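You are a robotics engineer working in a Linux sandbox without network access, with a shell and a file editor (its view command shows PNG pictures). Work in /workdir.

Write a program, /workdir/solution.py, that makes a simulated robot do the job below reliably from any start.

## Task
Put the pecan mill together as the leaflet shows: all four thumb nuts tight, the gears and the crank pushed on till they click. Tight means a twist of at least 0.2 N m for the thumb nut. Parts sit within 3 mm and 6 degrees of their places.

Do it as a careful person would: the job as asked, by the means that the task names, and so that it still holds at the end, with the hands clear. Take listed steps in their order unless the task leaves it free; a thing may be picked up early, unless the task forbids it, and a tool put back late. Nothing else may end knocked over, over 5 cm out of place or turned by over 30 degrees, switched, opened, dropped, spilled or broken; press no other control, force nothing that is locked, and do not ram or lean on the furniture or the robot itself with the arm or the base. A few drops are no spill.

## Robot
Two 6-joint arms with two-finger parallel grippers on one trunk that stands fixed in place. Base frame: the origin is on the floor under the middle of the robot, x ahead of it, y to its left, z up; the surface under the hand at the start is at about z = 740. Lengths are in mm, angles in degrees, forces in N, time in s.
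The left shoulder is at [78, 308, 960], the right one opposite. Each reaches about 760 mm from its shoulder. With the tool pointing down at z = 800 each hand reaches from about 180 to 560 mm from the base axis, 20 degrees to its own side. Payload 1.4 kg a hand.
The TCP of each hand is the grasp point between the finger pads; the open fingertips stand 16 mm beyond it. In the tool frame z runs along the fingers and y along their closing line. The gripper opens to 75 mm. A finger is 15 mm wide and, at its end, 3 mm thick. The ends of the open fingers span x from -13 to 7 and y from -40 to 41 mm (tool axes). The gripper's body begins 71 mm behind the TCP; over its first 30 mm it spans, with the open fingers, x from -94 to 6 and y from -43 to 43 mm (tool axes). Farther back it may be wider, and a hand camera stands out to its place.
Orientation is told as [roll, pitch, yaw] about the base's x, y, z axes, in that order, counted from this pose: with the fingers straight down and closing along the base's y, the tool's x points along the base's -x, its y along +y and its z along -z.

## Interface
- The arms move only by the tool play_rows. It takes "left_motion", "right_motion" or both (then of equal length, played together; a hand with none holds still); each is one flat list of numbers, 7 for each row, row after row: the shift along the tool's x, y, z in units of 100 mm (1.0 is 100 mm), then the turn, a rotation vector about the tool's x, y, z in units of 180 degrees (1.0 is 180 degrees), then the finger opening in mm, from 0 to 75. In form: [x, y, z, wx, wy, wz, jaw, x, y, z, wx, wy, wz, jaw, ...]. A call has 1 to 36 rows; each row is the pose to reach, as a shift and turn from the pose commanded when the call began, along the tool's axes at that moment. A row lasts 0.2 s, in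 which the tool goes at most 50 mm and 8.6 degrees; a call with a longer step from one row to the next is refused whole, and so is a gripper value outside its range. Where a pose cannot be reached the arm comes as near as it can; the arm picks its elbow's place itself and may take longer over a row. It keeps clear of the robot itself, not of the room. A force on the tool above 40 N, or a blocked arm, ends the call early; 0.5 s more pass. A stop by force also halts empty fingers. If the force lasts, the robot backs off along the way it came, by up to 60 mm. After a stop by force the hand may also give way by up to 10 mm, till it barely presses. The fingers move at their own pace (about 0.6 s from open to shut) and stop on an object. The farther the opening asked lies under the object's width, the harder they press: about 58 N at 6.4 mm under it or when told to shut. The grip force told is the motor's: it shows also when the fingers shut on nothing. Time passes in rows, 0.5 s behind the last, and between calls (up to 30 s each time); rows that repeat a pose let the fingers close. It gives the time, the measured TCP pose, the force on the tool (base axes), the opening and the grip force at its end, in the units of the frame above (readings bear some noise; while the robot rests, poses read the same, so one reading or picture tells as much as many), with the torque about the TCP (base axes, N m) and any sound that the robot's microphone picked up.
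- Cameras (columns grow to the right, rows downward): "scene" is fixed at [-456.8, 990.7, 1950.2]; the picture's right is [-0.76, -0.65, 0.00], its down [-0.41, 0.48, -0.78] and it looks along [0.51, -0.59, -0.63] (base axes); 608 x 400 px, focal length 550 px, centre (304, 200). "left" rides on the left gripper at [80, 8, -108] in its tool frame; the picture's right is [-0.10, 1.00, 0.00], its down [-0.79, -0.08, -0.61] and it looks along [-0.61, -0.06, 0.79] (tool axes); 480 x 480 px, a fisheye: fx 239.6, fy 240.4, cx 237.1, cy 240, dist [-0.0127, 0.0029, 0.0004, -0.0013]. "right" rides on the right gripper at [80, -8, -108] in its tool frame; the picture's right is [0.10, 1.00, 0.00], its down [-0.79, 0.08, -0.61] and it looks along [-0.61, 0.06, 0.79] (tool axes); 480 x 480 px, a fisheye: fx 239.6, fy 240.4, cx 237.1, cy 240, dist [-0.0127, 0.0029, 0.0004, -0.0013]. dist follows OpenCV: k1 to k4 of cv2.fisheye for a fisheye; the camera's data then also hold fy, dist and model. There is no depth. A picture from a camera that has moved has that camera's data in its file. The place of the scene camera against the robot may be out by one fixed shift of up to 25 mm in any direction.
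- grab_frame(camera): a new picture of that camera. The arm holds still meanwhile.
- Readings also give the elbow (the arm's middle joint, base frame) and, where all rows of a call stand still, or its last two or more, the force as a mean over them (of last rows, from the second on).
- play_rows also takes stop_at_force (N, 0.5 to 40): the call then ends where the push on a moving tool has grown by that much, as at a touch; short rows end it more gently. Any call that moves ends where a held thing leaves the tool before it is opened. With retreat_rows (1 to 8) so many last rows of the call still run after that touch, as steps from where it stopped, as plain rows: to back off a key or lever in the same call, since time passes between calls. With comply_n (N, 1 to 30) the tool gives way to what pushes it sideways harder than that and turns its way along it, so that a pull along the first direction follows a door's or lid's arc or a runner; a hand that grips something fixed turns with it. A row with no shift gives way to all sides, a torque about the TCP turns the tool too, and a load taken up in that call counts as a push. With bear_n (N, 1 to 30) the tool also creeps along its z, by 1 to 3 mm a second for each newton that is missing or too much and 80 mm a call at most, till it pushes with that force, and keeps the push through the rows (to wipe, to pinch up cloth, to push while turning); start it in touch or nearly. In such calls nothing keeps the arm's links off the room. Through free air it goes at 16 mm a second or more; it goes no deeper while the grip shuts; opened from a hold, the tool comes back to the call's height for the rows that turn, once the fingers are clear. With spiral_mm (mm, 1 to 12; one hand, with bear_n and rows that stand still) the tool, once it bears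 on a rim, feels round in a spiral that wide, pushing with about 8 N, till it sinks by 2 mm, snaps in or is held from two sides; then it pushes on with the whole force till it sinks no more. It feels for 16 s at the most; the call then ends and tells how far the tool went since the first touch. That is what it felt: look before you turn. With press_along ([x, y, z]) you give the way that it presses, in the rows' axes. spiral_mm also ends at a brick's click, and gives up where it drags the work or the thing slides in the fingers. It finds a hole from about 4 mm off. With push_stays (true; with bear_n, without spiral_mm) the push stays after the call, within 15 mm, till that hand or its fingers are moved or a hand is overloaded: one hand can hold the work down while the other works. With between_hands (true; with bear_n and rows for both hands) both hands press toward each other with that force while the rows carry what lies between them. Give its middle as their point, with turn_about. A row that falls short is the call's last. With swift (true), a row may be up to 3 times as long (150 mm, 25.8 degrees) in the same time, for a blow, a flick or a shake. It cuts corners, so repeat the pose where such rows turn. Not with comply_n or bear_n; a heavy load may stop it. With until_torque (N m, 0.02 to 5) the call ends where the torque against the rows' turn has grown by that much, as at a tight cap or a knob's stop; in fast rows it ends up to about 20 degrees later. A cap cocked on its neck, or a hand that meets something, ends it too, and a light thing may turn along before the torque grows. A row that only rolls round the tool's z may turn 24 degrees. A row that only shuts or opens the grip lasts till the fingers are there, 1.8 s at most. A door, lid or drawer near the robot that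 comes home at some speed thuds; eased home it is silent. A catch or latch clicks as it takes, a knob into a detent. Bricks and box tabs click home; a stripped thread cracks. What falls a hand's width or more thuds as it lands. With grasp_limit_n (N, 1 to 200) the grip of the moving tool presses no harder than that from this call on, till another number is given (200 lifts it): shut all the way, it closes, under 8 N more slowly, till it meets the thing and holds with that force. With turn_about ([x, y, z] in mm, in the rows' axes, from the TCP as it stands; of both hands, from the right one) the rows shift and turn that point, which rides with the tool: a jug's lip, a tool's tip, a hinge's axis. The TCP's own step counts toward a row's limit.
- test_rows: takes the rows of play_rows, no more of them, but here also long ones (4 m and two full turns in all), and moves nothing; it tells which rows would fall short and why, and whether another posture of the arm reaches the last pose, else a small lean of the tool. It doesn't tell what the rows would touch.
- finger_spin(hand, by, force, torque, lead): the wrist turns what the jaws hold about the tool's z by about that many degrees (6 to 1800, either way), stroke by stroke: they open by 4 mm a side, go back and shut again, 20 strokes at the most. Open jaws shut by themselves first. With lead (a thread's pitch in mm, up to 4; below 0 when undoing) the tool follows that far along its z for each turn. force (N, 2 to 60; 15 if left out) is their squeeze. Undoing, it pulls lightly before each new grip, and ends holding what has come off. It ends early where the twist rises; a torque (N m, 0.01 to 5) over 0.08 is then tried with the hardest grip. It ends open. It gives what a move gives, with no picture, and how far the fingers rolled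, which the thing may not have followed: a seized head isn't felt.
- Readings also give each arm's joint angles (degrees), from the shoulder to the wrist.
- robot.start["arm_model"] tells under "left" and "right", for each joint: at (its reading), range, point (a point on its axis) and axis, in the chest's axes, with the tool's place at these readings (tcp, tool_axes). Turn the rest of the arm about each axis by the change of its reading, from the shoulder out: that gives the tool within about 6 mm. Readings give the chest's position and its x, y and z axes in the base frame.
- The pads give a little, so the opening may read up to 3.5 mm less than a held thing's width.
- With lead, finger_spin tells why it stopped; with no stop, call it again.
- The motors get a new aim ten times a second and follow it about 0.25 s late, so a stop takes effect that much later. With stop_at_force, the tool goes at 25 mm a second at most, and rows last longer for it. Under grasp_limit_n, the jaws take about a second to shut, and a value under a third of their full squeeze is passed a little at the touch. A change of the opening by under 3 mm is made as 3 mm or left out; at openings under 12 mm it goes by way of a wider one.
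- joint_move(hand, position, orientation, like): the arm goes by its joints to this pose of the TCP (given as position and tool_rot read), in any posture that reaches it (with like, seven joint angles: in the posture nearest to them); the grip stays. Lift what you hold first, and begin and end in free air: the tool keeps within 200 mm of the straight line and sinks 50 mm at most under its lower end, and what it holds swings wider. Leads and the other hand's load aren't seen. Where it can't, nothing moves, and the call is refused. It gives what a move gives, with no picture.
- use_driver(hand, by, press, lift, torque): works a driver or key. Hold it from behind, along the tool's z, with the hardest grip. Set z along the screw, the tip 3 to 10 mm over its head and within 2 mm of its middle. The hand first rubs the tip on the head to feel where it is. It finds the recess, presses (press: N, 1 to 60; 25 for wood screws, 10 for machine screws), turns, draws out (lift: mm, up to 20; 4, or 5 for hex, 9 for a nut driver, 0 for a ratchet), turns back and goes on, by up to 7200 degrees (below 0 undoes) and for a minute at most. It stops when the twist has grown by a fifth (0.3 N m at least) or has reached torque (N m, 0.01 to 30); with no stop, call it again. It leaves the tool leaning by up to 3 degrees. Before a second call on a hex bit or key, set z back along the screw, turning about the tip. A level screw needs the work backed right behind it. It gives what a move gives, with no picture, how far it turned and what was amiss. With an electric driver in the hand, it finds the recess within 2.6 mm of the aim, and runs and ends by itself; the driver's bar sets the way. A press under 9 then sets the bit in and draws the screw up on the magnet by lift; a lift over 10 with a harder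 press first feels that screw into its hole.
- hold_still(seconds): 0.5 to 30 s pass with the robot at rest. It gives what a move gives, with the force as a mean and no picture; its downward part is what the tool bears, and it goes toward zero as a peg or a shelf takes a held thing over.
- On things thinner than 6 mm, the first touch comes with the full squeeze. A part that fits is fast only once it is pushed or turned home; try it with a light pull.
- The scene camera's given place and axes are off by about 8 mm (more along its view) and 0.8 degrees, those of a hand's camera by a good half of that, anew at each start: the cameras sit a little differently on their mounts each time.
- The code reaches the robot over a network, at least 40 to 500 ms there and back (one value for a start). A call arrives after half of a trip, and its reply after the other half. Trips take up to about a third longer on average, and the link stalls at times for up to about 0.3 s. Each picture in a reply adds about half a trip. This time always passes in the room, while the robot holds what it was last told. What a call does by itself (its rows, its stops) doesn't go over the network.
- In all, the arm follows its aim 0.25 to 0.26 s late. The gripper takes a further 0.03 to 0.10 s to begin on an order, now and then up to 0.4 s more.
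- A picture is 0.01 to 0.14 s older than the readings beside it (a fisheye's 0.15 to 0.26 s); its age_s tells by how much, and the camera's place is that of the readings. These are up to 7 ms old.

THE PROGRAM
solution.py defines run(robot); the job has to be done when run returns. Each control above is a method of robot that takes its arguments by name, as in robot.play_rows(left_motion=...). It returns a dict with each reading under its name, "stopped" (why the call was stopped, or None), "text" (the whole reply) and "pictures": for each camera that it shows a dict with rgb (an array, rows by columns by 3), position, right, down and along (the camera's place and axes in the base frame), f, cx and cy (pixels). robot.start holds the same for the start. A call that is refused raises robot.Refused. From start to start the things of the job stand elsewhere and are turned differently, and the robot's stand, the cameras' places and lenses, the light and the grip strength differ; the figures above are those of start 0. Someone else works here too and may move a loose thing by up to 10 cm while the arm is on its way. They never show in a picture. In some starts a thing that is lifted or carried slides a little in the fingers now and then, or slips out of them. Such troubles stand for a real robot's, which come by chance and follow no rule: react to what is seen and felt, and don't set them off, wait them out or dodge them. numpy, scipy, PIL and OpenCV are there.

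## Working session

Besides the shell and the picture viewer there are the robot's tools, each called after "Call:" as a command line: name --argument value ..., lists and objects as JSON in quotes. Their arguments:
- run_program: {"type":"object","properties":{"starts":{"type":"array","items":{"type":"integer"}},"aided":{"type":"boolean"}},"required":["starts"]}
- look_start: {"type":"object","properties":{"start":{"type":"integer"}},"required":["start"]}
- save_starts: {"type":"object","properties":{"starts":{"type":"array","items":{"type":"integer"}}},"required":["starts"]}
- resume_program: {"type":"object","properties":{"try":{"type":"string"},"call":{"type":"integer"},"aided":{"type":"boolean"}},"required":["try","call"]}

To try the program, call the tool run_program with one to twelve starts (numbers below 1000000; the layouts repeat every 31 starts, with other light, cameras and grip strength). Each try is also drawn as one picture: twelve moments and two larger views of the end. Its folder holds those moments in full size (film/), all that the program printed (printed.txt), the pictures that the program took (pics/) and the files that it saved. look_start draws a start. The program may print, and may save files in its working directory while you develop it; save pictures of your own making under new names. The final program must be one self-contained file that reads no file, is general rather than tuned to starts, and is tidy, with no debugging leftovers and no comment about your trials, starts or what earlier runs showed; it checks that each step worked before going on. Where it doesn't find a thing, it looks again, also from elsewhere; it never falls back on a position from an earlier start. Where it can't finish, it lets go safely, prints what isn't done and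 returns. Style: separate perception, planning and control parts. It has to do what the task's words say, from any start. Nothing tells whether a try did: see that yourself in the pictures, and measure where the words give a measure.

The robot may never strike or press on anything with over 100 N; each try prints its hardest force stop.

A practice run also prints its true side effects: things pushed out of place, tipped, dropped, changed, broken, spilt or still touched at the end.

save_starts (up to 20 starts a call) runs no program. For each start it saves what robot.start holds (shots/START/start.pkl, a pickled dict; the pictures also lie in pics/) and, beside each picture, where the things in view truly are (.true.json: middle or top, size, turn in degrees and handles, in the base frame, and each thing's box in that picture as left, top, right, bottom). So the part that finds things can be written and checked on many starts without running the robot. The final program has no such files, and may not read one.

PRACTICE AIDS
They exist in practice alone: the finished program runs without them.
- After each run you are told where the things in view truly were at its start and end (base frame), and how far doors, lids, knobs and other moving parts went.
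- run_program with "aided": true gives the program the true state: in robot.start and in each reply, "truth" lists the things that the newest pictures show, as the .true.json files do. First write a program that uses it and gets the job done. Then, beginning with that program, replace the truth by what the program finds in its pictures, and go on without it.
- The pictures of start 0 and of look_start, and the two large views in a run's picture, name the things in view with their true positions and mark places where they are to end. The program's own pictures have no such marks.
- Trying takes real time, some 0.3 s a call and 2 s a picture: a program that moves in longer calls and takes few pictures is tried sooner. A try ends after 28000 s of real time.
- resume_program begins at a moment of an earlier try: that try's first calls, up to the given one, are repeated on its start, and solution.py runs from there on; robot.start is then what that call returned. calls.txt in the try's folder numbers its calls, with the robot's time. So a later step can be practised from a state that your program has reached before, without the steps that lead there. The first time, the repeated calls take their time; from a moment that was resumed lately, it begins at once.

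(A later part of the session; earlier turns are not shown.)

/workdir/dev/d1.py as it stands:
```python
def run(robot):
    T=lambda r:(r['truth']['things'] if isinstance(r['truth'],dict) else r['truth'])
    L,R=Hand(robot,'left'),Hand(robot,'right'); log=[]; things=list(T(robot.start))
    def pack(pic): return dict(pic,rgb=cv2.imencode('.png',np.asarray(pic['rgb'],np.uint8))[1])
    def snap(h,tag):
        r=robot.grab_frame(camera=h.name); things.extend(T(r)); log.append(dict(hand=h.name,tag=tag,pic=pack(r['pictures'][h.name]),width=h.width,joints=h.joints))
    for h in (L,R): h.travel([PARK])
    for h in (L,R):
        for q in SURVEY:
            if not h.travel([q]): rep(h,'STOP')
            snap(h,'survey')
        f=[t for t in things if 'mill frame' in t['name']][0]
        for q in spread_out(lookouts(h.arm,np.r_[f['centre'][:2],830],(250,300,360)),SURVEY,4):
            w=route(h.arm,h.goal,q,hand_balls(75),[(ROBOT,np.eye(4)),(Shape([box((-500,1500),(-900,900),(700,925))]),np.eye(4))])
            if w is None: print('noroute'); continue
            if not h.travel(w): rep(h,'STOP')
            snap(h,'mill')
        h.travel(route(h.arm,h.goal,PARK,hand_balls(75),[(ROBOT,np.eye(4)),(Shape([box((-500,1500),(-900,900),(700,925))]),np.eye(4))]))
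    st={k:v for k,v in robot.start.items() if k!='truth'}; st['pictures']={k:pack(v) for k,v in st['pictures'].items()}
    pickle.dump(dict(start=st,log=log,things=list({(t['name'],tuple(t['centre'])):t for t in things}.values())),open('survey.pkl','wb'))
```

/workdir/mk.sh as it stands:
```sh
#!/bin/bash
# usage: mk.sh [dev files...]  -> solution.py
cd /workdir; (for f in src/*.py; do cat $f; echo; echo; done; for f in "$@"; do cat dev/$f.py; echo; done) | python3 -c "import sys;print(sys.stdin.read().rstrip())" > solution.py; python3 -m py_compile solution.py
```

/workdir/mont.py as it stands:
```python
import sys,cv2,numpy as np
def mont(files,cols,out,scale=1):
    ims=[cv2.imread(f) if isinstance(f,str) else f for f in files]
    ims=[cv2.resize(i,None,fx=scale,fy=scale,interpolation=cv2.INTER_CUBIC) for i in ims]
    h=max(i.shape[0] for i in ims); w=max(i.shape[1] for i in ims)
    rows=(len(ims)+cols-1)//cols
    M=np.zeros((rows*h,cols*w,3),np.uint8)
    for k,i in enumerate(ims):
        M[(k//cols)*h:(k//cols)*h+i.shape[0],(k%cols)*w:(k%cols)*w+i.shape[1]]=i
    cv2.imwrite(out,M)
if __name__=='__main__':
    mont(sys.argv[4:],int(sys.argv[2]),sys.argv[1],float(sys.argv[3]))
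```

```bash
cd /workdir && python3 mont.py v/a.jpg 5 0.8 $(ls runs/026_start63/pics/*_left.png runs/026_start63/pics/*_right.png | grep -v 000_)
```

```text
(no output)
```

View /workdir/v/a.jpg

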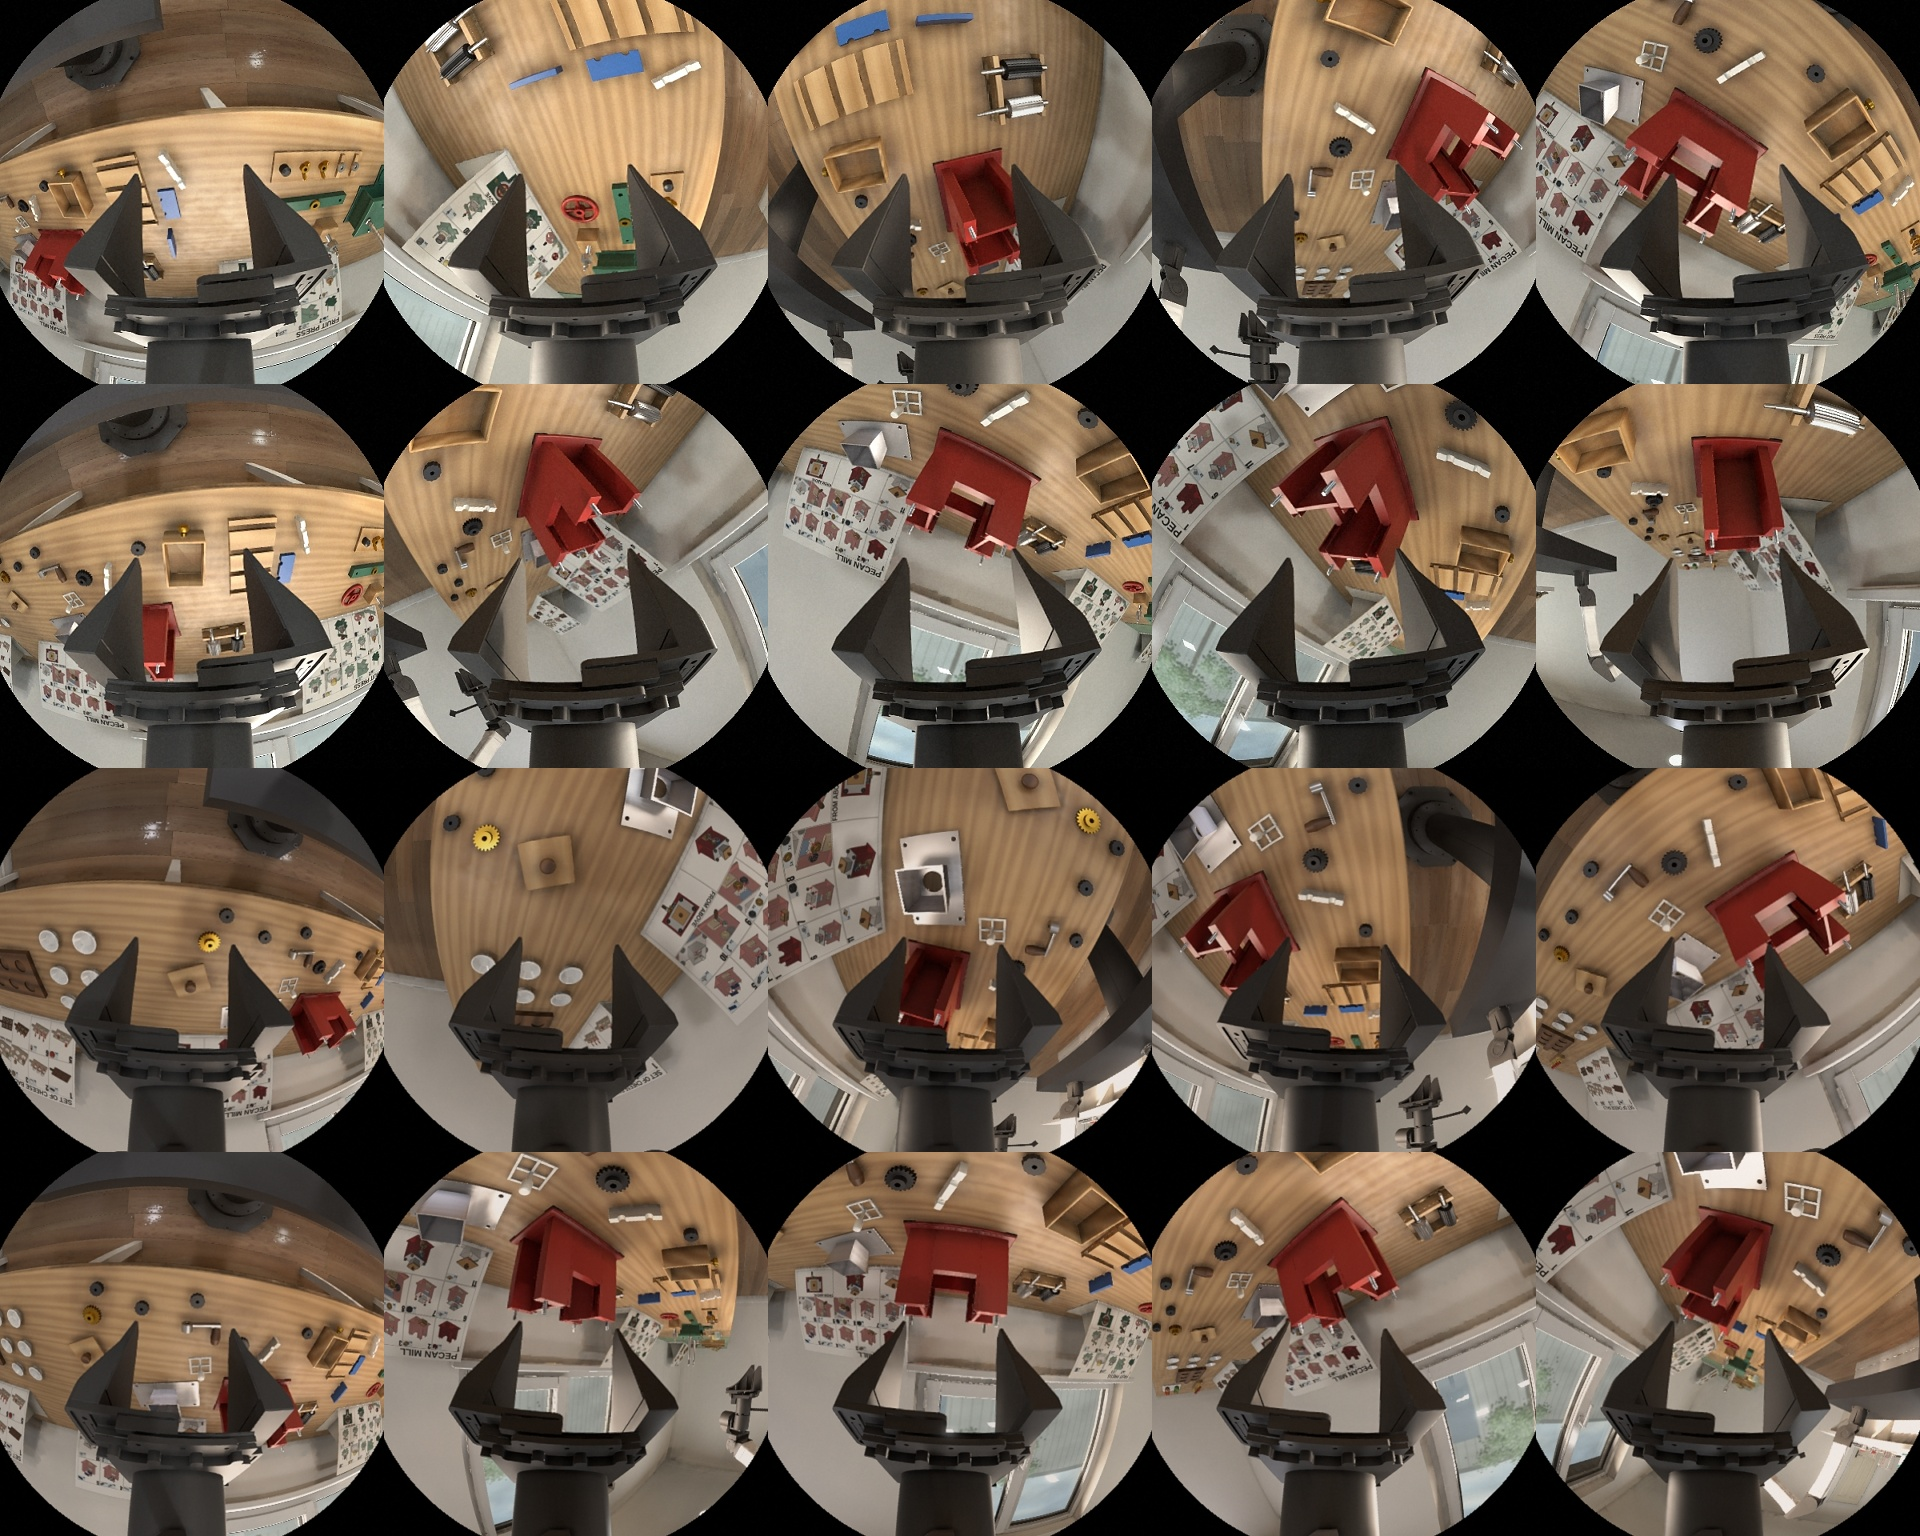

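```bash
cd /workdir && sed -i "s/for h in (L,R): h.travel(\[PARK\])/for h in (L,R): h.travel([PARK]); snap(h,'park')/; s/if not h.travel(\[q\]): rep/if not h.travel([q],4): rep/" dev/d1.py && ./mk.sh x d1
```

```text
(no output)
```

Call:
run_program --starts '[64,65,66,67,68,69,70,71,72,73,74,75]' --aided true

```text
start 64: the program ran to its end; ended at 114 s after 46 calls; force stops 0; side effects: none; picture: runs/027_start64/film.png
truly, at the start (base frame, mm): mill frame middle [400.0, 46.0, 824.0], turned -29.0 degrees; catch box middle [327.0, 228.0, 762.0], turned -76.0 degrees; white bearing middle [173.0, 321.0, 752.0], turned -68.0 degrees; blue bearing middle [343.0, 502.0, 757.0], turned 9.0 degrees; white bearing middle [204.0, 468.0, 752.0], turned 25.0 degrees; blue bearing middle [545.0, 416.0, 757.0], turned -87.0 degrees; black roller middle [557.0, 313.0, 769.0], turned -120.0 degrees; silver roller middle [516.0, 258.0, 769.0], turned -120.0 degrees; hopper middle [335.0, -174.0, 770.0], turned -97.0 degrees; finger guard middle [307.0, -453.0, 762.0], turned 123.0 degrees; hopper lid middle [483.0, -433.0, 758.0], turned -41.0 degrees; black gear middle [242.0, -328.0, 750.0], turned -174.0 degrees; brass gear middle [342.0, -334.0, 750.0], turned -103.0 degrees; crank middle [190.0, 116.0, 751.0], turned 133.0 degrees; thumb nut middle [226.0, -171.0, 748.0], turned -165.0 degrees; thumb nut middle [243.0, -19.0, 748.0], turned -143.0 degrees
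truly, at the end (base frame, mm): mill frame middle [400.0, 46.0, 824.0], turned -29.0 degrees; catch box middle [327.0, 228.0, 762.0], turned -76.0 degrees; white bearing middle [204.0, 468.0, 752.0], turned 25.0 degrees; black roller middle [557.0, 313.0, 769.0], turned -120.0 degrees; silver roller middle [516.0, 258.0, 769.0], turned -120.0 degrees; hopper middle [335.0, -174.0, 770.0], turned -97.0 degrees; finger guard middle [307.0, -453.0, 762.0], turned 123.0 degrees; hopper lid middle [483.0, -433.0, 758.0], turned -41.0 degrees; black gear middle [242.0, -328.0, 750.0], turned -174.0 degrees; brass gear middle [342.0, -334.0, 750.0], turned -103.0 degrees; crank middle [190.0, 116.0, 751.0], turned 133.0 degrees; thumb nut middle [226.0, -171.0, 748.0], turned -165.0 degrees; thumb nut middle [243.0, -19.0, 748.0], turned -143.0 degrees; thumb nut middle [218.0, -254.0, 748.0], turned 134.0 degrees; thumb nut middle [489.0, -289.0, 748.0], turned -40.0 degrees; tasting dish middle [260.0, -585.0, 749.0], turned -90.0 degrees
STOP left 48.9 off [0. 0. 0.] dq [0. 0. 0. 0. 0. 0.] F [ 0.5 -0.4  0.9] [ 0.   -0.03  0.01] w 3.3 0.1 left hand out of reach, approached as far as the arm can: row 20 (row 20: the arm would meet the robot's body; short by 19.0 mm and 5.0 degrees)

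start 65: the program ran to its end; ended at 120 s after 46 calls; force stops 0; side effects: none; picture: runs/027_start65/film.png
truly, at the start (base frame, mm): mill frame middle [455.0, 20.0, 824.0], turned -90.0 degrees; catch box middle [343.0, 209.0, 762.0], turned -95.0 degrees; white bearing middle [229.0, 214.0, 752.0], turned -78.0 degrees; blue bearing middle [273.0, 50.0, 757.0], turned -44.0 degrees; white bearing middle [311.0, 116.0, 752.0], turned 179.0 degrees; blue bearing middle [605.0, -31.0, 757.0], turned -165.0 degrees; black roller middle [621.0, 207.0, 769.0], turned -83.0 degrees; silver roller middle [620.0, 139.0, 769.0], turned -83.0 degrees; hopper middle [484.0, -216.0, 770.0], turned -84.0 degrees; finger guard middle [349.0, -438.0, 762.0], turned 10.0 degrees; hopper lid middle [478.0, -435.0, 758.0], turned -168.0 degrees; black gear middle [283.0, -219.0, 750.0], turned -43.0 degrees; brass gear middle [341.0, -343.0, 750.0], turned -104.0 degrees; crank middle [326.0, -54.0, 751.0], turned 123.0 degrees; thumb nut middle [582.0, -133.0, 748.0], turned 173.0 degrees; thumb nut middle [384.0, -182.0, 748.0], turned 93.0 degrees
truly, at the end (base frame, mm): mill frame middle [455.0, 20.0, 824.0], turned -90.0 degrees; catch box middle [343.0, 209.0, 762.0], turned -95.0 degrees; white bearing middle [229.0, 214.0, 752.0], turned -78.0 degrees; blue bearing middle [273.0, 50.0, 757.0], turned -44.0 degrees; white bearing middle [311.0, 116.0, 752.0], turned 179.0 degrees; blue bearing middle [605.0, -31.0, 757.0], turned -165.0 degrees; black roller middle [621.0, 207.0, 769.0], turned -83.0 degrees; silver roller middle [620.0, 139.0, 769.0], turned -83.0 degrees; hopper middle [484.0, -216.0, 770.0], turned -84.0 degrees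; finger guard middle [349.0, -438.0, 762.0], turned 10.0 degrees; hopper lid middle [478.0, -435.0, 758.0], turned -168.0 degrees; black gear middle [283.0, -219.0, 750.0], turned -43.0 degrees; brass gear middle [341.0, -343.0, 750.0], turned -104.0 degrees; crank middle [326.0, -54.0, 751.0], turned 123.0 degrees; thumb nut middle [582.0, -133.0, 748.0], turned 173.0 degrees; thumb nut middle [384.0, -182.0, 748.0], turned 93.0 degrees

start 66: the program ran to its end; ended at 124 s after 46 calls; force stops 0; side effects: none; picture: runs/027_start66/film.png
truly, at the start (base frame, mm): mill frame middle [531.0, -6.0, 824.0], turned 175.0 degrees; catch box middle [346.0, 169.0, 762.0], turned -73.0 degrees; white bearing middle [469.0, 161.0, 752.0], turned -22.0 degrees; blue bearing middle [354.0, 72.0, 757.0], turned 170.0 degrees; white bearing middle [358.0, -1.0, 752.0], turned 45.0 degrees; blue bearing middle [389.0, 383.0, 757.0], turned 111.0 degrees; black roller middle [649.0, 268.0, 769.0], turned -107.0 degrees; silver roller middle [621.0, 205.0, 769.0], turned -107.0 degrees; hopper middle [578.0, -195.0, 770.0], turned -90.0 degrees; finger guard middle [316.0, -379.0, 762.0], turned -57.0 degrees; hopper lid middle [540.0, -357.0, 758.0], turned 30.0 degrees; black gear middle [322.0, -153.0, 750.0], turned -13.0 degrees; brass gear middle [376.0, -304.0, 750.0], turned 21.0 degrees; crank middle [260.0, -264.0, 751.0], turned -68.0 degrees; thumb nut middle [421.0, -438.0, 748.0], turned -7.0 degrees; thumb nut middle [453.0, -179.0, 748.0], turned 64.0 degrees
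truly, at the end (base frame, mm): mill frame middle [531.0, -6.0, 824.0], turned 175.0 degrees; catch box middle [346.0, 169.0, 762.0], turned -73.0 degrees; white bearing middle [469.0, 161.0, 752.0], turned -22.0 degrees; blue bearing middle [354.0, 72.0, 757.0], turned 170.0 degrees; white bearing middle [358.0, -1.0, 752.0], turned 45.0 degrees; blue bearing middle [389.0, 383.0, 757.0], turned 111.0 degrees; black roller middle [649.0, 268.0, 769.0], turned -107.0 degrees; silver roller middle [621.0, 205.0, 769.0], turned -107.0 degrees; hopper middle [578.0, -195.0, 770.0], turned -90.0 degrees; finger guard middle [316.0, -379.0, 762.0], turned -57.0 degrees; hopper lid middle [540.0, -357.0, 758.0], turned 30.0 degrees; black gear middle [322.0, -153.0, 750.0], turned -13.0 degrees; brass gear middle [376.0, -304.0, 750.0], turned 21.0 degrees; crank middle [260.0, -264.0, 751.0], turned -68.0 degrees; thumb nut middle [421.0, -438.0, 748.0], turned -7.0 degrees; thumb nut middle [453.0, -179.0, 748.0], turned 64.0 degrees

start 67: the program ran to its end; ended at 106 s after 46 calls; force stops 0; side effects: none; picture: runs/027_start67/film.png
truly, at the start (base frame, mm): mill frame middle [513.0, 154.0, 824.0], turned 161.0 degrees; catch box middle [298.0, 259.0, 762.0], turned 23.0 degrees; white bearing middle [280.0, 415.0, 758.0], turned -90.0 degrees; blue bearing middle [328.0, 517.0, 757.0], turned -94.0 degrees; white bearing middle [680.0, 389.0, 752.0], turned 103.0 degrees; blue bearing middle [380.0, 542.0, 757.0], turned 87.0 degrees; black roller middle [521.0, 365.0, 769.0], turned -90.0 degrees; silver roller middle [513.0, 297.0, 769.0], turned -90.0 degrees; hopper middle [522.0, -98.0, 770.0], turned -104.0 degrees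; finger guard middle [269.0, -357.0, 762.0], turned -84.0 degrees; hopper lid middle [546.0, -326.0, 758.0], turned -32.0 degrees; black gear middle [259.0, -31.0, 750.0], turned 105.0 degrees; brass gear middle [330.0, -37.0, 750.0], turned -146.0 degrees; crank middle [349.0, -166.0, 751.0], turned 12.0 degrees; thumb nut middle [348.0, -251.0, 748.0], turned 115.0 degrees; thumb nut middle [356.0, -391.0, 748.0], turned -65.0 degrees
truly, at the end (base frame, mm): mill frame middle [513.0, 154.0, 824.0], turned 161.0 degrees; catch box middle [298.0, 259.0, 762.0], turned 23.0 degrees; white bearing middle [280.0, 415.0, 758.0], turned -90.0 degrees; blue bearing middle [328.0, 517.0, 757.0], turned -94.0 degrees; white bearing middle [680.0, 389.0, 752.0], turned 103.0 degrees; blue bearing middle [380.0, 542.0, 757.0], turned 87.0 degrees; black roller middle [521.0, 365.0, 769.0], turned -90.0 degrees; silver roller middle [513.0, 297.0, 769.0], turned -90.0 degrees; hopper middle [522.0, -98.0, 770.0], turned -104.0 degrees; finger guard middle [269.0, -357.0, 762.0], turned -84.0 degrees; hopper lid middle [546.0, -326.0, 758.0], turned -32.0 degrees; black gear middle [259.0, -31.0, 750.0], turned 105.0 degrees; brass gear middle [330.0, -37.0, 750.0], turned -146.0 degrees; crank middle [349.0, -166.0, 751.0], turned 12.0 degrees; thumb nut middle [348.0, -251.0, 748.0], turned 115.0 degrees; thumb nut middle [356.0, -391.0, 748.0], turned -65.0 degrees

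start 68: the program ran to its end; ended at 97 s after 46 calls; force stops 0; side effects: none; picture: runs/027_start68/film.png
truly, at the start (base frame, mm): mill frame middle [667.0, 28.0, 824.0], turned 178.0 degrees; catch box middle [517.0, 179.0, 762.0], turned -118.0 degrees; white bearing middle [720.0, 346.0, 752.0], turned -11.0 degrees; blue bearing middle [489.0, 260.0, 757.0], turned 178.0 degrees; white bearing middle [405.0, 72.0, 752.0], turned -52.0 degrees; blue bearing middle [539.0, 435.0, 757.0], turned 144.0 degrees; black roller middle [746.0, 253.0, 769.0], turned -82.0 degrees; silver roller middle [746.0, 184.0, 769.0], turned -82.0 degrees; hopper middle [673.0, -228.0, 770.0], turned -79.0 degrees; finger guard middle [532.0, -464.0, 762.0], turned 73.0 degrees; hopper lid middle [634.0, -415.0, 758.0], turned 157.0 degrees; black gear middle [432.0, -89.0, 750.0], turned -88.0 degrees; brass gear middle [519.0, -135.0, 750.0], turned -169.0 degrees; crank middle [424.0, -226.0, 751.0], turned -53.0 degrees; thumb nut middle [563.0, -205.0, 748.0], turned 87.0 degrees; thumb nut middle [492.0, -330.0, 748.0], turned -113.0 degrees
truly, at the end (base frame, mm): mill frame middle [667.0, 28.0, 824.0], turned 178.0 degrees; catch box middle [517.0, 179.0, 762.0], turned -118.0 degrees; white bearing middle [720.0, 346.0, 752.0], turned -11.0 degrees; blue bearing middle [489.0, 260.0, 757.0], turned 178.0 degrees; white bearing middle [405.0, 72.0, 752.0], turned -52.0 degrees; blue bearing middle [539.0, 435.0, 757.0], turned 144.0 degrees; black roller middle [746.0, 253.0, 769.0], turned -82.0 degrees; silver roller middle [746.0, 184.0, 769.0], turned -82.0 degrees; hopper middle [673.0, -228.0, 770.0], turned -79.0 degrees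; finger guard middle [532.0, -464.0, 762.0], turned 73.0 degrees; hopper lid middle [634.0, -415.0, 758.0], turned 157.0 degrees; black gear middle [432.0, -89.0, 750.0], turned -88.0 degrees; brass gear middle [519.0, -135.0, 750.0], turned -169.0 degrees; crank middle [424.0, -226.0, 751.0], turned -53.0 degrees; thumb nut middle [563.0, -205.0, 748.0], turned 87.0 degrees; thumb nut middle [492.0, -330.0, 748.0], turned -113.0 degrees

start 69: the program ran to its end; ended at 121 s after 47 calls; force stops 0; side effects: none; picture: runs/027_start69/film.png
truly, at the start (base frame, mm): mill frame middle [440.0, 85.0, 824.0], turned -179.0 degrees; catch box middle [496.0, 269.0, 762.0], turned -96.0 degrees; white bearing middle [332.0, 424.0, 752.0], turned -93.0 degrees; blue bearing middle [412.0, 519.0, 757.0], turned 144.0 degrees; white bearing middle [310.0, 104.0, 752.0], turned 85.0 degrees; blue bearing middle [378.0, 246.0, 757.0], turned -26.0 degrees; black roller middle [714.0, 317.0, 769.0], turned -120.0 degrees; silver roller middle [672.0, 263.0, 769.0], turned -120.0 degrees; hopper middle [585.0, -86.0, 770.0], turned 163.0 degrees; finger guard middle [365.0, -312.0, 762.0], turned 53.0 degrees; hopper lid middle [526.0, -362.0, 758.0], turned -97.0 degrees; black gear middle [465.0, -219.0, 750.0], turned 65.0 degrees; brass gear middle [406.0, -108.0, 750.0], turned 50.0 degrees; crank middle [345.0, -211.0, 751.0], turned -2.0 degrees; thumb nut middle [661.0, 155.0, 748.0], turned -141.0 degrees; thumb nut middle [635.0, -339.0, 748.0], turned -139.0 degrees
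truly, at the end (base frame, mm): mill frame middle [440.0, 85.0, 824.0], turned -179.0 degrees; catch box middle [496.0, 269.0, 762.0], turned -96.0 degrees; white bearing middle [332.0, 424.0, 752.0], turned -93.0 degrees; blue bearing middle [412.0, 519.0, 757.0], turned 144.0 degrees; white bearing middle [310.0, 104.0, 752.0], turned 85.0 degrees; blue bearing middle [378.0, 246.0, 757.0], turned -26.0 degrees; black roller middle [714.0, 317.0, 769.0], turned -120.0 degrees; silver roller middle [672.0, 263.0, 769.0], turned -120.0 degrees; hopper middle [585.0, -86.0, 770.0], turned 163.0 degrees; finger guard middle [365.0, -312.0, 762.0], turned 53.0 degrees; hopper lid middle [526.0, -362.0, 758.0], turned -97.0 degrees; black gear middle [465.0, -219.0, 750.0], turned 65.0 degrees; brass gear middle [406.0, -108.0, 750.0], turned 50.0 degrees; crank middle [345.0, -211.0, 751.0], turned -2.0 degrees; thumb nut middle [661.0, 155.0, 748.0], turned -141.0 degrees; thumb nut middle [635.0, -339.0, 748.0], turned -139.0 degrees

start 70: the program ran to its end; ended at 103 s after 46 calls; force stops 0; side effects: none; picture: runs/027_start70/film.png
truly, at the start (base frame, mm): mill frame middle [640.0, 110.0, 824.0], turned -81.0 degrees; catch box middle [413.0, 304.0, 762.0], turned 86.0 degrees; white bearing middle [629.0, 448.0, 752.0], turned -75.0 degrees; blue bearing middle [545.0, 326.0, 757.0], turned -178.0 degrees; white bearing middle [480.0, 415.0, 758.0], turned -90.0 degrees; blue bearing middle [489.0, 515.0, 757.0], turned 75.0 degrees; black roller middle [694.0, 358.0, 769.0], turned -84.0 degrees; silver roller middle [692.0, 289.0, 769.0], turned -84.0 degrees; hopper middle [634.0, -132.0, 770.0], turned -87.0 degrees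; finger guard middle [418.0, -316.0, 762.0], turned 59.0 degrees; hopper lid middle [672.0, -342.0, 758.0], turned 20.0 degrees; black gear middle [437.0, 217.0, 750.0], turned -69.0 degrees; brass gear middle [488.0, 127.0, 750.0], turned 18.0 degrees; crank middle [392.0, 24.0, 751.0], turned 6.0 degrees; thumb nut middle [361.0, 216.0, 748.0], turned -10.0 degrees; thumb nut middle [429.0, -240.0, 748.0], turned 108.0 degrees
truly, at the end (base frame, mm): mill frame middle [640.0, 110.0, 824.0], turned -81.0 degrees; catch box middle [413.0, 304.0, 762.0], turned 86.0 degrees; white bearing middle [629.0, 448.0, 752.0], turned -75.0 degrees; blue bearing middle [545.0, 326.0, 757.0], turned -178.0 degrees; white bearing middle [480.0, 415.0, 758.0], turned -90.0 degrees; blue bearing middle [489.0, 515.0, 757.0], turned 75.0 degrees; black roller middle [694.0, 358.0, 769.0], turned -84.0 degrees; silver roller middle [692.0, 289.0, 769.0], turned -84.0 degrees; hopper middle [634.0, -132.0, 770.0], turned -87.0 degrees; finger guard middle [418.0, -316.0, 762.0], turned 59.0 degrees; hopper lid middle [672.0, -342.0, 758.0], turned 20.0 degrees; black gear middle [437.0, 217.0, 750.0], turned -69.0 degrees; brass gear middle [488.0, 127.0, 750.0], turned 18.0 degrees; crank middle [392.0, 24.0, 751.0], turned 6.0 degrees; thumb nut middle [361.0, 216.0, 748.0], turned -10.0 degrees; thumb nut middle [429.0, -240.0, 748.0], turned 108.0 degrees

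start 71: the program ran to its end; ended at 109 s after 46 calls; force stops 0; side effects: none; picture: runs/027_start71/film.png
truly, at the start (base frame, mm): mill frame middle [534.0, 10.0, 824.0], turned -1.0 degrees; catch box middle [417.0, 168.0, 762.0], turned 94.0 degrees; white bearing middle [530.0, 144.0, 752.0], turned 87.0 degrees; blue bearing middle [551.0, 428.0, 757.0], turned -46.0 degrees; white bearing middle [394.0, 66.0, 752.0], turned -95.0 degrees; blue bearing middle [465.0, 453.0, 757.0], turned 28.0 degrees; black roller middle [684.0, 270.0, 769.0], turned -83.0 degrees; silver roller middle [684.0, 201.0, 769.0], turned -83.0 degrees; hopper middle [594.0, -173.0, 770.0], turned -90.0 degrees; finger guard middle [446.0, -385.0, 762.0], turned -40.0 degrees; hopper lid middle [447.0, -152.0, 758.0], turned -122.0 degrees; black gear middle [456.0, -270.0, 750.0], turned -40.0 degrees; brass gear middle [317.0, 17.0, 750.0], turned 171.0 degrees; crank middle [564.0, -458.0, 751.0], turned 25.0 degrees; thumb nut middle [686.0, 124.0, 748.0], turned -95.0 degrees; thumb nut middle [388.0, -31.0, 748.0], turned 143.0 degrees
truly, at the end (base frame, mm): mill frame middle [534.0, 10.0, 824.0], turned -1.0 degrees; catch box middle [417.0, 168.0, 762.0], turned 94.0 degrees; white bearing middle [530.0, 144.0, 752.0], turned 87.0 degrees; blue bearing middle [551.0, 428.0, 757.0], turned -46.0 degrees; white bearing middle [394.0, 66.0, 752.0], turned -95.0 degrees; blue bearing middle [465.0, 453.0, 757.0], turned 28.0 degrees; black roller middle [684.0, 270.0, 769.0], turned -83.0 degrees; silver roller middle [684.0, 201.0, 769.0], turned -83.0 degrees; hopper middle [594.0, -173.0, 770.0], turned -90.0 degrees; finger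 guard middle [446.0, -385.0, 762.0], turned -40.0 degrees; hopper lid middle [447.0, -152.0, 758.0], turned -122.0 degrees; black gear middle [456.0, -270.0, 750.0], turned -40.0 degrees; brass gear middle [317.0, 17.0, 750.0], turned 171.0 degrees; crank middle [564.0, -458.0, 751.0], turned 25.0 degrees; thumb nut middle [686.0, 124.0, 748.0], turned -95.0 degrees; thumb nut middle [388.0, -31.0, 748.0], turned 143.0 degrees

start 72: the program ran to its end; ended at 104 s after 46 calls; force stops 0; side effects: none; picture: runs/027_start72/film.png
truly, at the start (base frame, mm): mill frame middle [515.0, 170.0, 824.0], turned 11.0 degrees; catch box middle [403.0, 360.0, 762.0], turned 80.0 degrees; white bearing middle [552.0, 438.0, 752.0], turned -6.0 degrees; blue bearing middle [335.0, 221.0, 757.0], turned 47.0 degrees; white bearing middle [275.0, 442.0, 752.0], turned -92.0 degrees; blue bearing middle [542.0, 584.0, 757.0], turned 95.0 degrees; black roller middle [677.0, 420.0, 769.0], turned -104.0 degrees; silver roller middle [652.0, 356.0, 769.0], turned -104.0 degrees; hopper middle [560.0, -74.0, 770.0], turned 98.0 degrees; finger guard middle [304.0, -325.0, 762.0], turned 62.0 degrees; hopper lid middle [529.0, -281.0, 758.0], turned -45.0 degrees; black gear middle [333.0, -87.0, 750.0], turned 30.0 degrees; brass gear middle [282.0, -158.0, 750.0], turned -146.0 degrees; crank middle [445.0, 13.0, 751.0], turned -174.0 degrees; thumb nut middle [354.0, 78.0, 748.0], turned 87.0 degrees; thumb nut middle [405.0, -169.0, 748.0], turned 164.0 degrees
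truly, at the end (base frame, mm): mill frame middle [515.0, 170.0, 824.0], turned 11.0 degrees; catch box middle [403.0, 360.0, 762.0], turned 80.0 degrees; white bearing middle [552.0, 438.0, 752.0], turned -6.0 degrees; blue bearing middle [335.0, 221.0, 757.0], turned 47.0 degrees; white bearing middle [275.0, 442.0, 752.0], turned -92.0 degrees; blue bearing middle [542.0, 584.0, 757.0], turned 95.0 degrees; black roller middle [677.0, 420.0, 769.0], turned -104.0 degrees; silver roller middle [652.0, 356.0, 769.0], turned -104.0 degrees; hopper middle [560.0, -74.0, 770.0], turned 98.0 degrees; finger guard middle [304.0, -325.0, 762.0], turned 62.0 degrees; hopper lid middle [529.0, -281.0, 758.0], turned -45.0 degrees; black gear middle [333.0, -87.0, 750.0], turned 30.0 degrees; brass gear middle [282.0, -158.0, 750.0], turned -146.0 degrees; crank middle [445.0, 13.0, 751.0], turned -174.0 degrees; thumb nut middle [354.0, 78.0, 748.0], turned 87.0 degrees; thumb nut middle [405.0, -169.0, 748.0], turned 164.0 degrees

start 73: the program ran to its end; ended at 110 s after 46 calls; force stops 0; side effects: none; picture: runs/027_start73/film.png
truly, at the start (base frame, mm): mill frame middle [526.0, -18.0, 824.0], turned -75.0 degrees; catch box middle [307.0, 139.0, 762.0], turned -13.0 degrees; white bearing middle [403.0, -24.0, 752.0], turned 85.0 degrees; blue bearing middle [320.0, -53.0, 757.0], turned 100.0 degrees; white bearing middle [394.0, 78.0, 752.0], turned -93.0 degrees; blue bearing middle [401.0, 354.0, 757.0], turned -29.0 degrees; black roller middle [605.0, 248.0, 769.0], turned -94.0 degrees; silver roller middle [591.0, 181.0, 769.0], turned -94.0 degrees; hopper middle [596.0, -261.0, 770.0], turned -88.0 degrees; finger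 guard middle [325.0, -311.0, 762.0], turned -79.0 degrees; hopper lid middle [433.0, -278.0, 758.0], turned -153.0 degrees; black gear middle [444.0, -186.0, 750.0], turned -96.0 degrees; brass gear middle [389.0, -576.0, 750.0], turned -52.0 degrees; crank middle [295.0, -227.0, 751.0], turned -35.0 degrees; thumb nut middle [333.0, -151.0, 748.0], turned -120.0 degrees; thumb nut middle [515.0, -525.0, 748.0], turned 38.0 degrees
truly, at the end (base frame, mm): mill frame middle [526.0, -18.0, 824.0], turned -75.0 degrees; catch box middle [307.0, 139.0, 762.0], turned -13.0 degrees; white bearing middle [403.0, -24.0, 752.0], turned 85.0 degrees; blue bearing middle [320.0, -53.0, 757.0], turned 100.0 degrees; white bearing middle [394.0, 78.0, 752.0], turned -93.0 degrees; blue bearing middle [401.0, 354.0, 757.0], turned -29.0 degrees; black roller middle [605.0, 248.0, 769.0], turned -94.0 degrees; silver roller middle [591.0, 181.0, 769.0], turned -94.0 degrees; hopper middle [596.0, -261.0, 770.0], turned -88.0 degrees; finger guard middle [325.0, -311.0, 762.0], turned -79.0 degrees; hopper lid middle [433.0, -278.0, 758.0], turned -153.0 degrees; black gear middle [444.0, -186.0, 750.0], turned -96.0 degrees; brass gear middle [389.0, -576.0, 750.0], turned -52.0 degrees; crank middle [295.0, -227.0, 751.0], turned -35.0 degrees; thumb nut middle [333.0, -151.0, 748.0], turned -120.0 degrees; thumb nut middle [515.0, -525.0, 748.0], turned 38.0 degrees

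start 74: the program ran to its end; ended at 102 s after 46 calls; force stops 0; side effects: none; picture: runs/027_start74/film.png
truly, at the start (base frame, mm): mill frame middle [521.0, 165.0, 824.0], turned -161.0 degrees; catch box middle [399.0, 365.0, 762.0], turned -85.0 degrees; white bearing middle [416.0, 578.0, 752.0], turned -86.0 degrees; blue bearing middle [471.0, 286.0, 757.0], turned 1.0 degrees; white bearing middle [679.0, 502.0, 752.0], turned -26.0 degrees; blue bearing middle [295.0, 383.0, 757.0], turned -81.0 degrees; black roller middle [615.0, 395.0, 769.0], turned -65.0 degrees; silver roller middle [636.0, 329.0, 769.0], turned -65.0 degrees; hopper middle [515.0, -88.0, 770.0], turned -84.0 degrees; finger guard middle [528.0, -245.0, 762.0], turned 3.0 degrees; hopper lid middle [395.0, -303.0, 758.0], turned -137.0 degrees; black gear middle [349.0, 10.0, 750.0], turned -165.0 degrees; brass gear middle [293.0, 280.0, 750.0], turned -154.0 degrees; crank middle [328.0, -148.0, 763.0], turned -85.0 degrees; thumb nut middle [411.0, -19.0, 748.0], turned 85.0 degrees; thumb nut middle [646.0, 18.0, 748.0], turned 30.0 degrees
truly, at the end (base frame, mm): mill frame middle [521.0, 165.0, 824.0], turned -161.0 degrees; catch box middle [399.0, 365.0, 762.0], turned -85.0 degrees; white bearing middle [416.0, 578.0, 752.0], turned -86.0 degrees; blue bearing middle [471.0, 286.0, 757.0], turned 1.0 degrees; white bearing middle [679.0, 502.0, 752.0], turned -26.0 degrees; blue bearing middle [295.0, 383.0, 757.0], turned -81.0 degrees; black roller middle [615.0, 395.0, 769.0], turned -65.0 degrees; silver roller middle [636.0, 329.0, 769.0], turned -65.0 degrees; hopper middle [515.0, -88.0, 770.0], turned -84.0 degrees; finger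 guard middle [528.0, -245.0, 762.0], turned 3.0 degrees; hopper lid middle [395.0, -303.0, 758.0], turned -137.0 degrees; black gear middle [349.0, 10.0, 750.0], turned -165.0 degrees; brass gear middle [293.0, 280.0, 750.0], turned -154.0 degrees; crank middle [328.0, -148.0, 763.0], turned -85.0 degrees; thumb nut middle [411.0, -19.0, 748.0], turned 85.0 degrees; thumb nut middle [646.0, 18.0, 748.0], turned 30.0 degrees

start 75: the program ran to its end; ended at 116 s after 46 calls; force stops 0; side effects: none; picture: runs/027_start75/film.png
truly, at the start (base frame, mm): mill frame middle [503.0, 101.0, 824.0], turned -92.0 degrees; catch box middle [409.0, 279.0, 762.0], turned 84.0 degrees; white bearing middle [451.0, 537.0, 752.0], turned -77.0 degrees; blue bearing middle [668.0, 392.0, 757.0], turned -146.0 degrees; white bearing middle [437.0, 402.0, 758.0], turned -88.0 degrees; blue bearing middle [602.0, 499.0, 757.0], turned 91.0 degrees; black roller middle [719.0, 288.0, 769.0], turned -73.0 degrees; silver roller middle [730.0, 220.0, 769.0], turned -73.0 degrees; hopper middle [593.0, -171.0, 770.0], turned -84.0 degrees; finger guard middle [335.0, -264.0, 762.0], turned -39.0 degrees; hopper lid middle [432.0, -384.0, 758.0], turned -138.0 degrees; black gear middle [372.0, 100.0, 750.0], turned -151.0 degrees; brass gear middle [409.0, -241.0, 750.0], turned 90.0 degrees; crank middle [374.0, -65.0, 751.0], turned -34.0 degrees; thumb nut middle [379.0, 184.0, 748.0], turned -14.0 degrees; thumb nut middle [628.0, 83.0, 748.0], turned 8.0 degrees
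truly, at the end (base frame, mm): mill frame middle [503.0, 101.0, 824.0], turned -92.0 degrees; catch box middle [409.0, 279.0, 762.0], turned 84.0 degrees; white bearing middle [451.0, 537.0, 752.0], turned -77.0 degrees; blue bearing middle [668.0, 392.0, 757.0], turned -146.0 degrees; white bearing middle [437.0, 402.0, 758.0], turned -88.0 degrees; blue bearing middle [602.0, 499.0, 757.0], turned 91.0 degrees; black roller middle [719.0, 288.0, 769.0], turned -73.0 degrees; silver roller middle [730.0, 220.0, 769.0], turned -73.0 degrees; hopper middle [593.0, -171.0, 770.0], turned -84.0 degrees; finger guard middle [335.0, -264.0, 762.0], turned -39.0 degrees; hopper lid middle [432.0, -384.0, 758.0], turned -138.0 degrees; black gear middle [372.0, 100.0, 750.0], turned -151.0 degrees; brass gear middle [409.0, -241.0, 750.0], turned 90.0 degrees; crank middle [374.0, -65.0, 751.0], turned -34.0 degrees; thumb nut middle [379.0, 184.0, 748.0], turned -14.0 degrees; thumb nut middle [628.0, 83.0, 748.0], turned 8.0 degrees
```

```bash
cd /workdir; mkdir -p data; for d in runs/02[67]_*; do cp $d/survey.pkl data/${d##*start}.pkl; done; ls data; cat runs/027*/printed.txt | head
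```

```text
62.pkl
63.pkl
64.pkl
65.pkl
66.pkl
67.pkl
68.pkl
69.pkl
70.pkl
71.pkl
72.pkl
73.pkl
74.pkl
75.pkl
STOP left 48.9 off [0. 0. 0.] dq [0. 0. 0. 0. 0. 0.] F [ 0.5 -0.4  0.9] [ 0.   -0.03  0.01] w 3.3 0.1 left hand out of reach, approached as far as the arm can: row 20 (row 20: the arm would meet the robot's body; short by 19.0 mm and 5.0 degrees)
```

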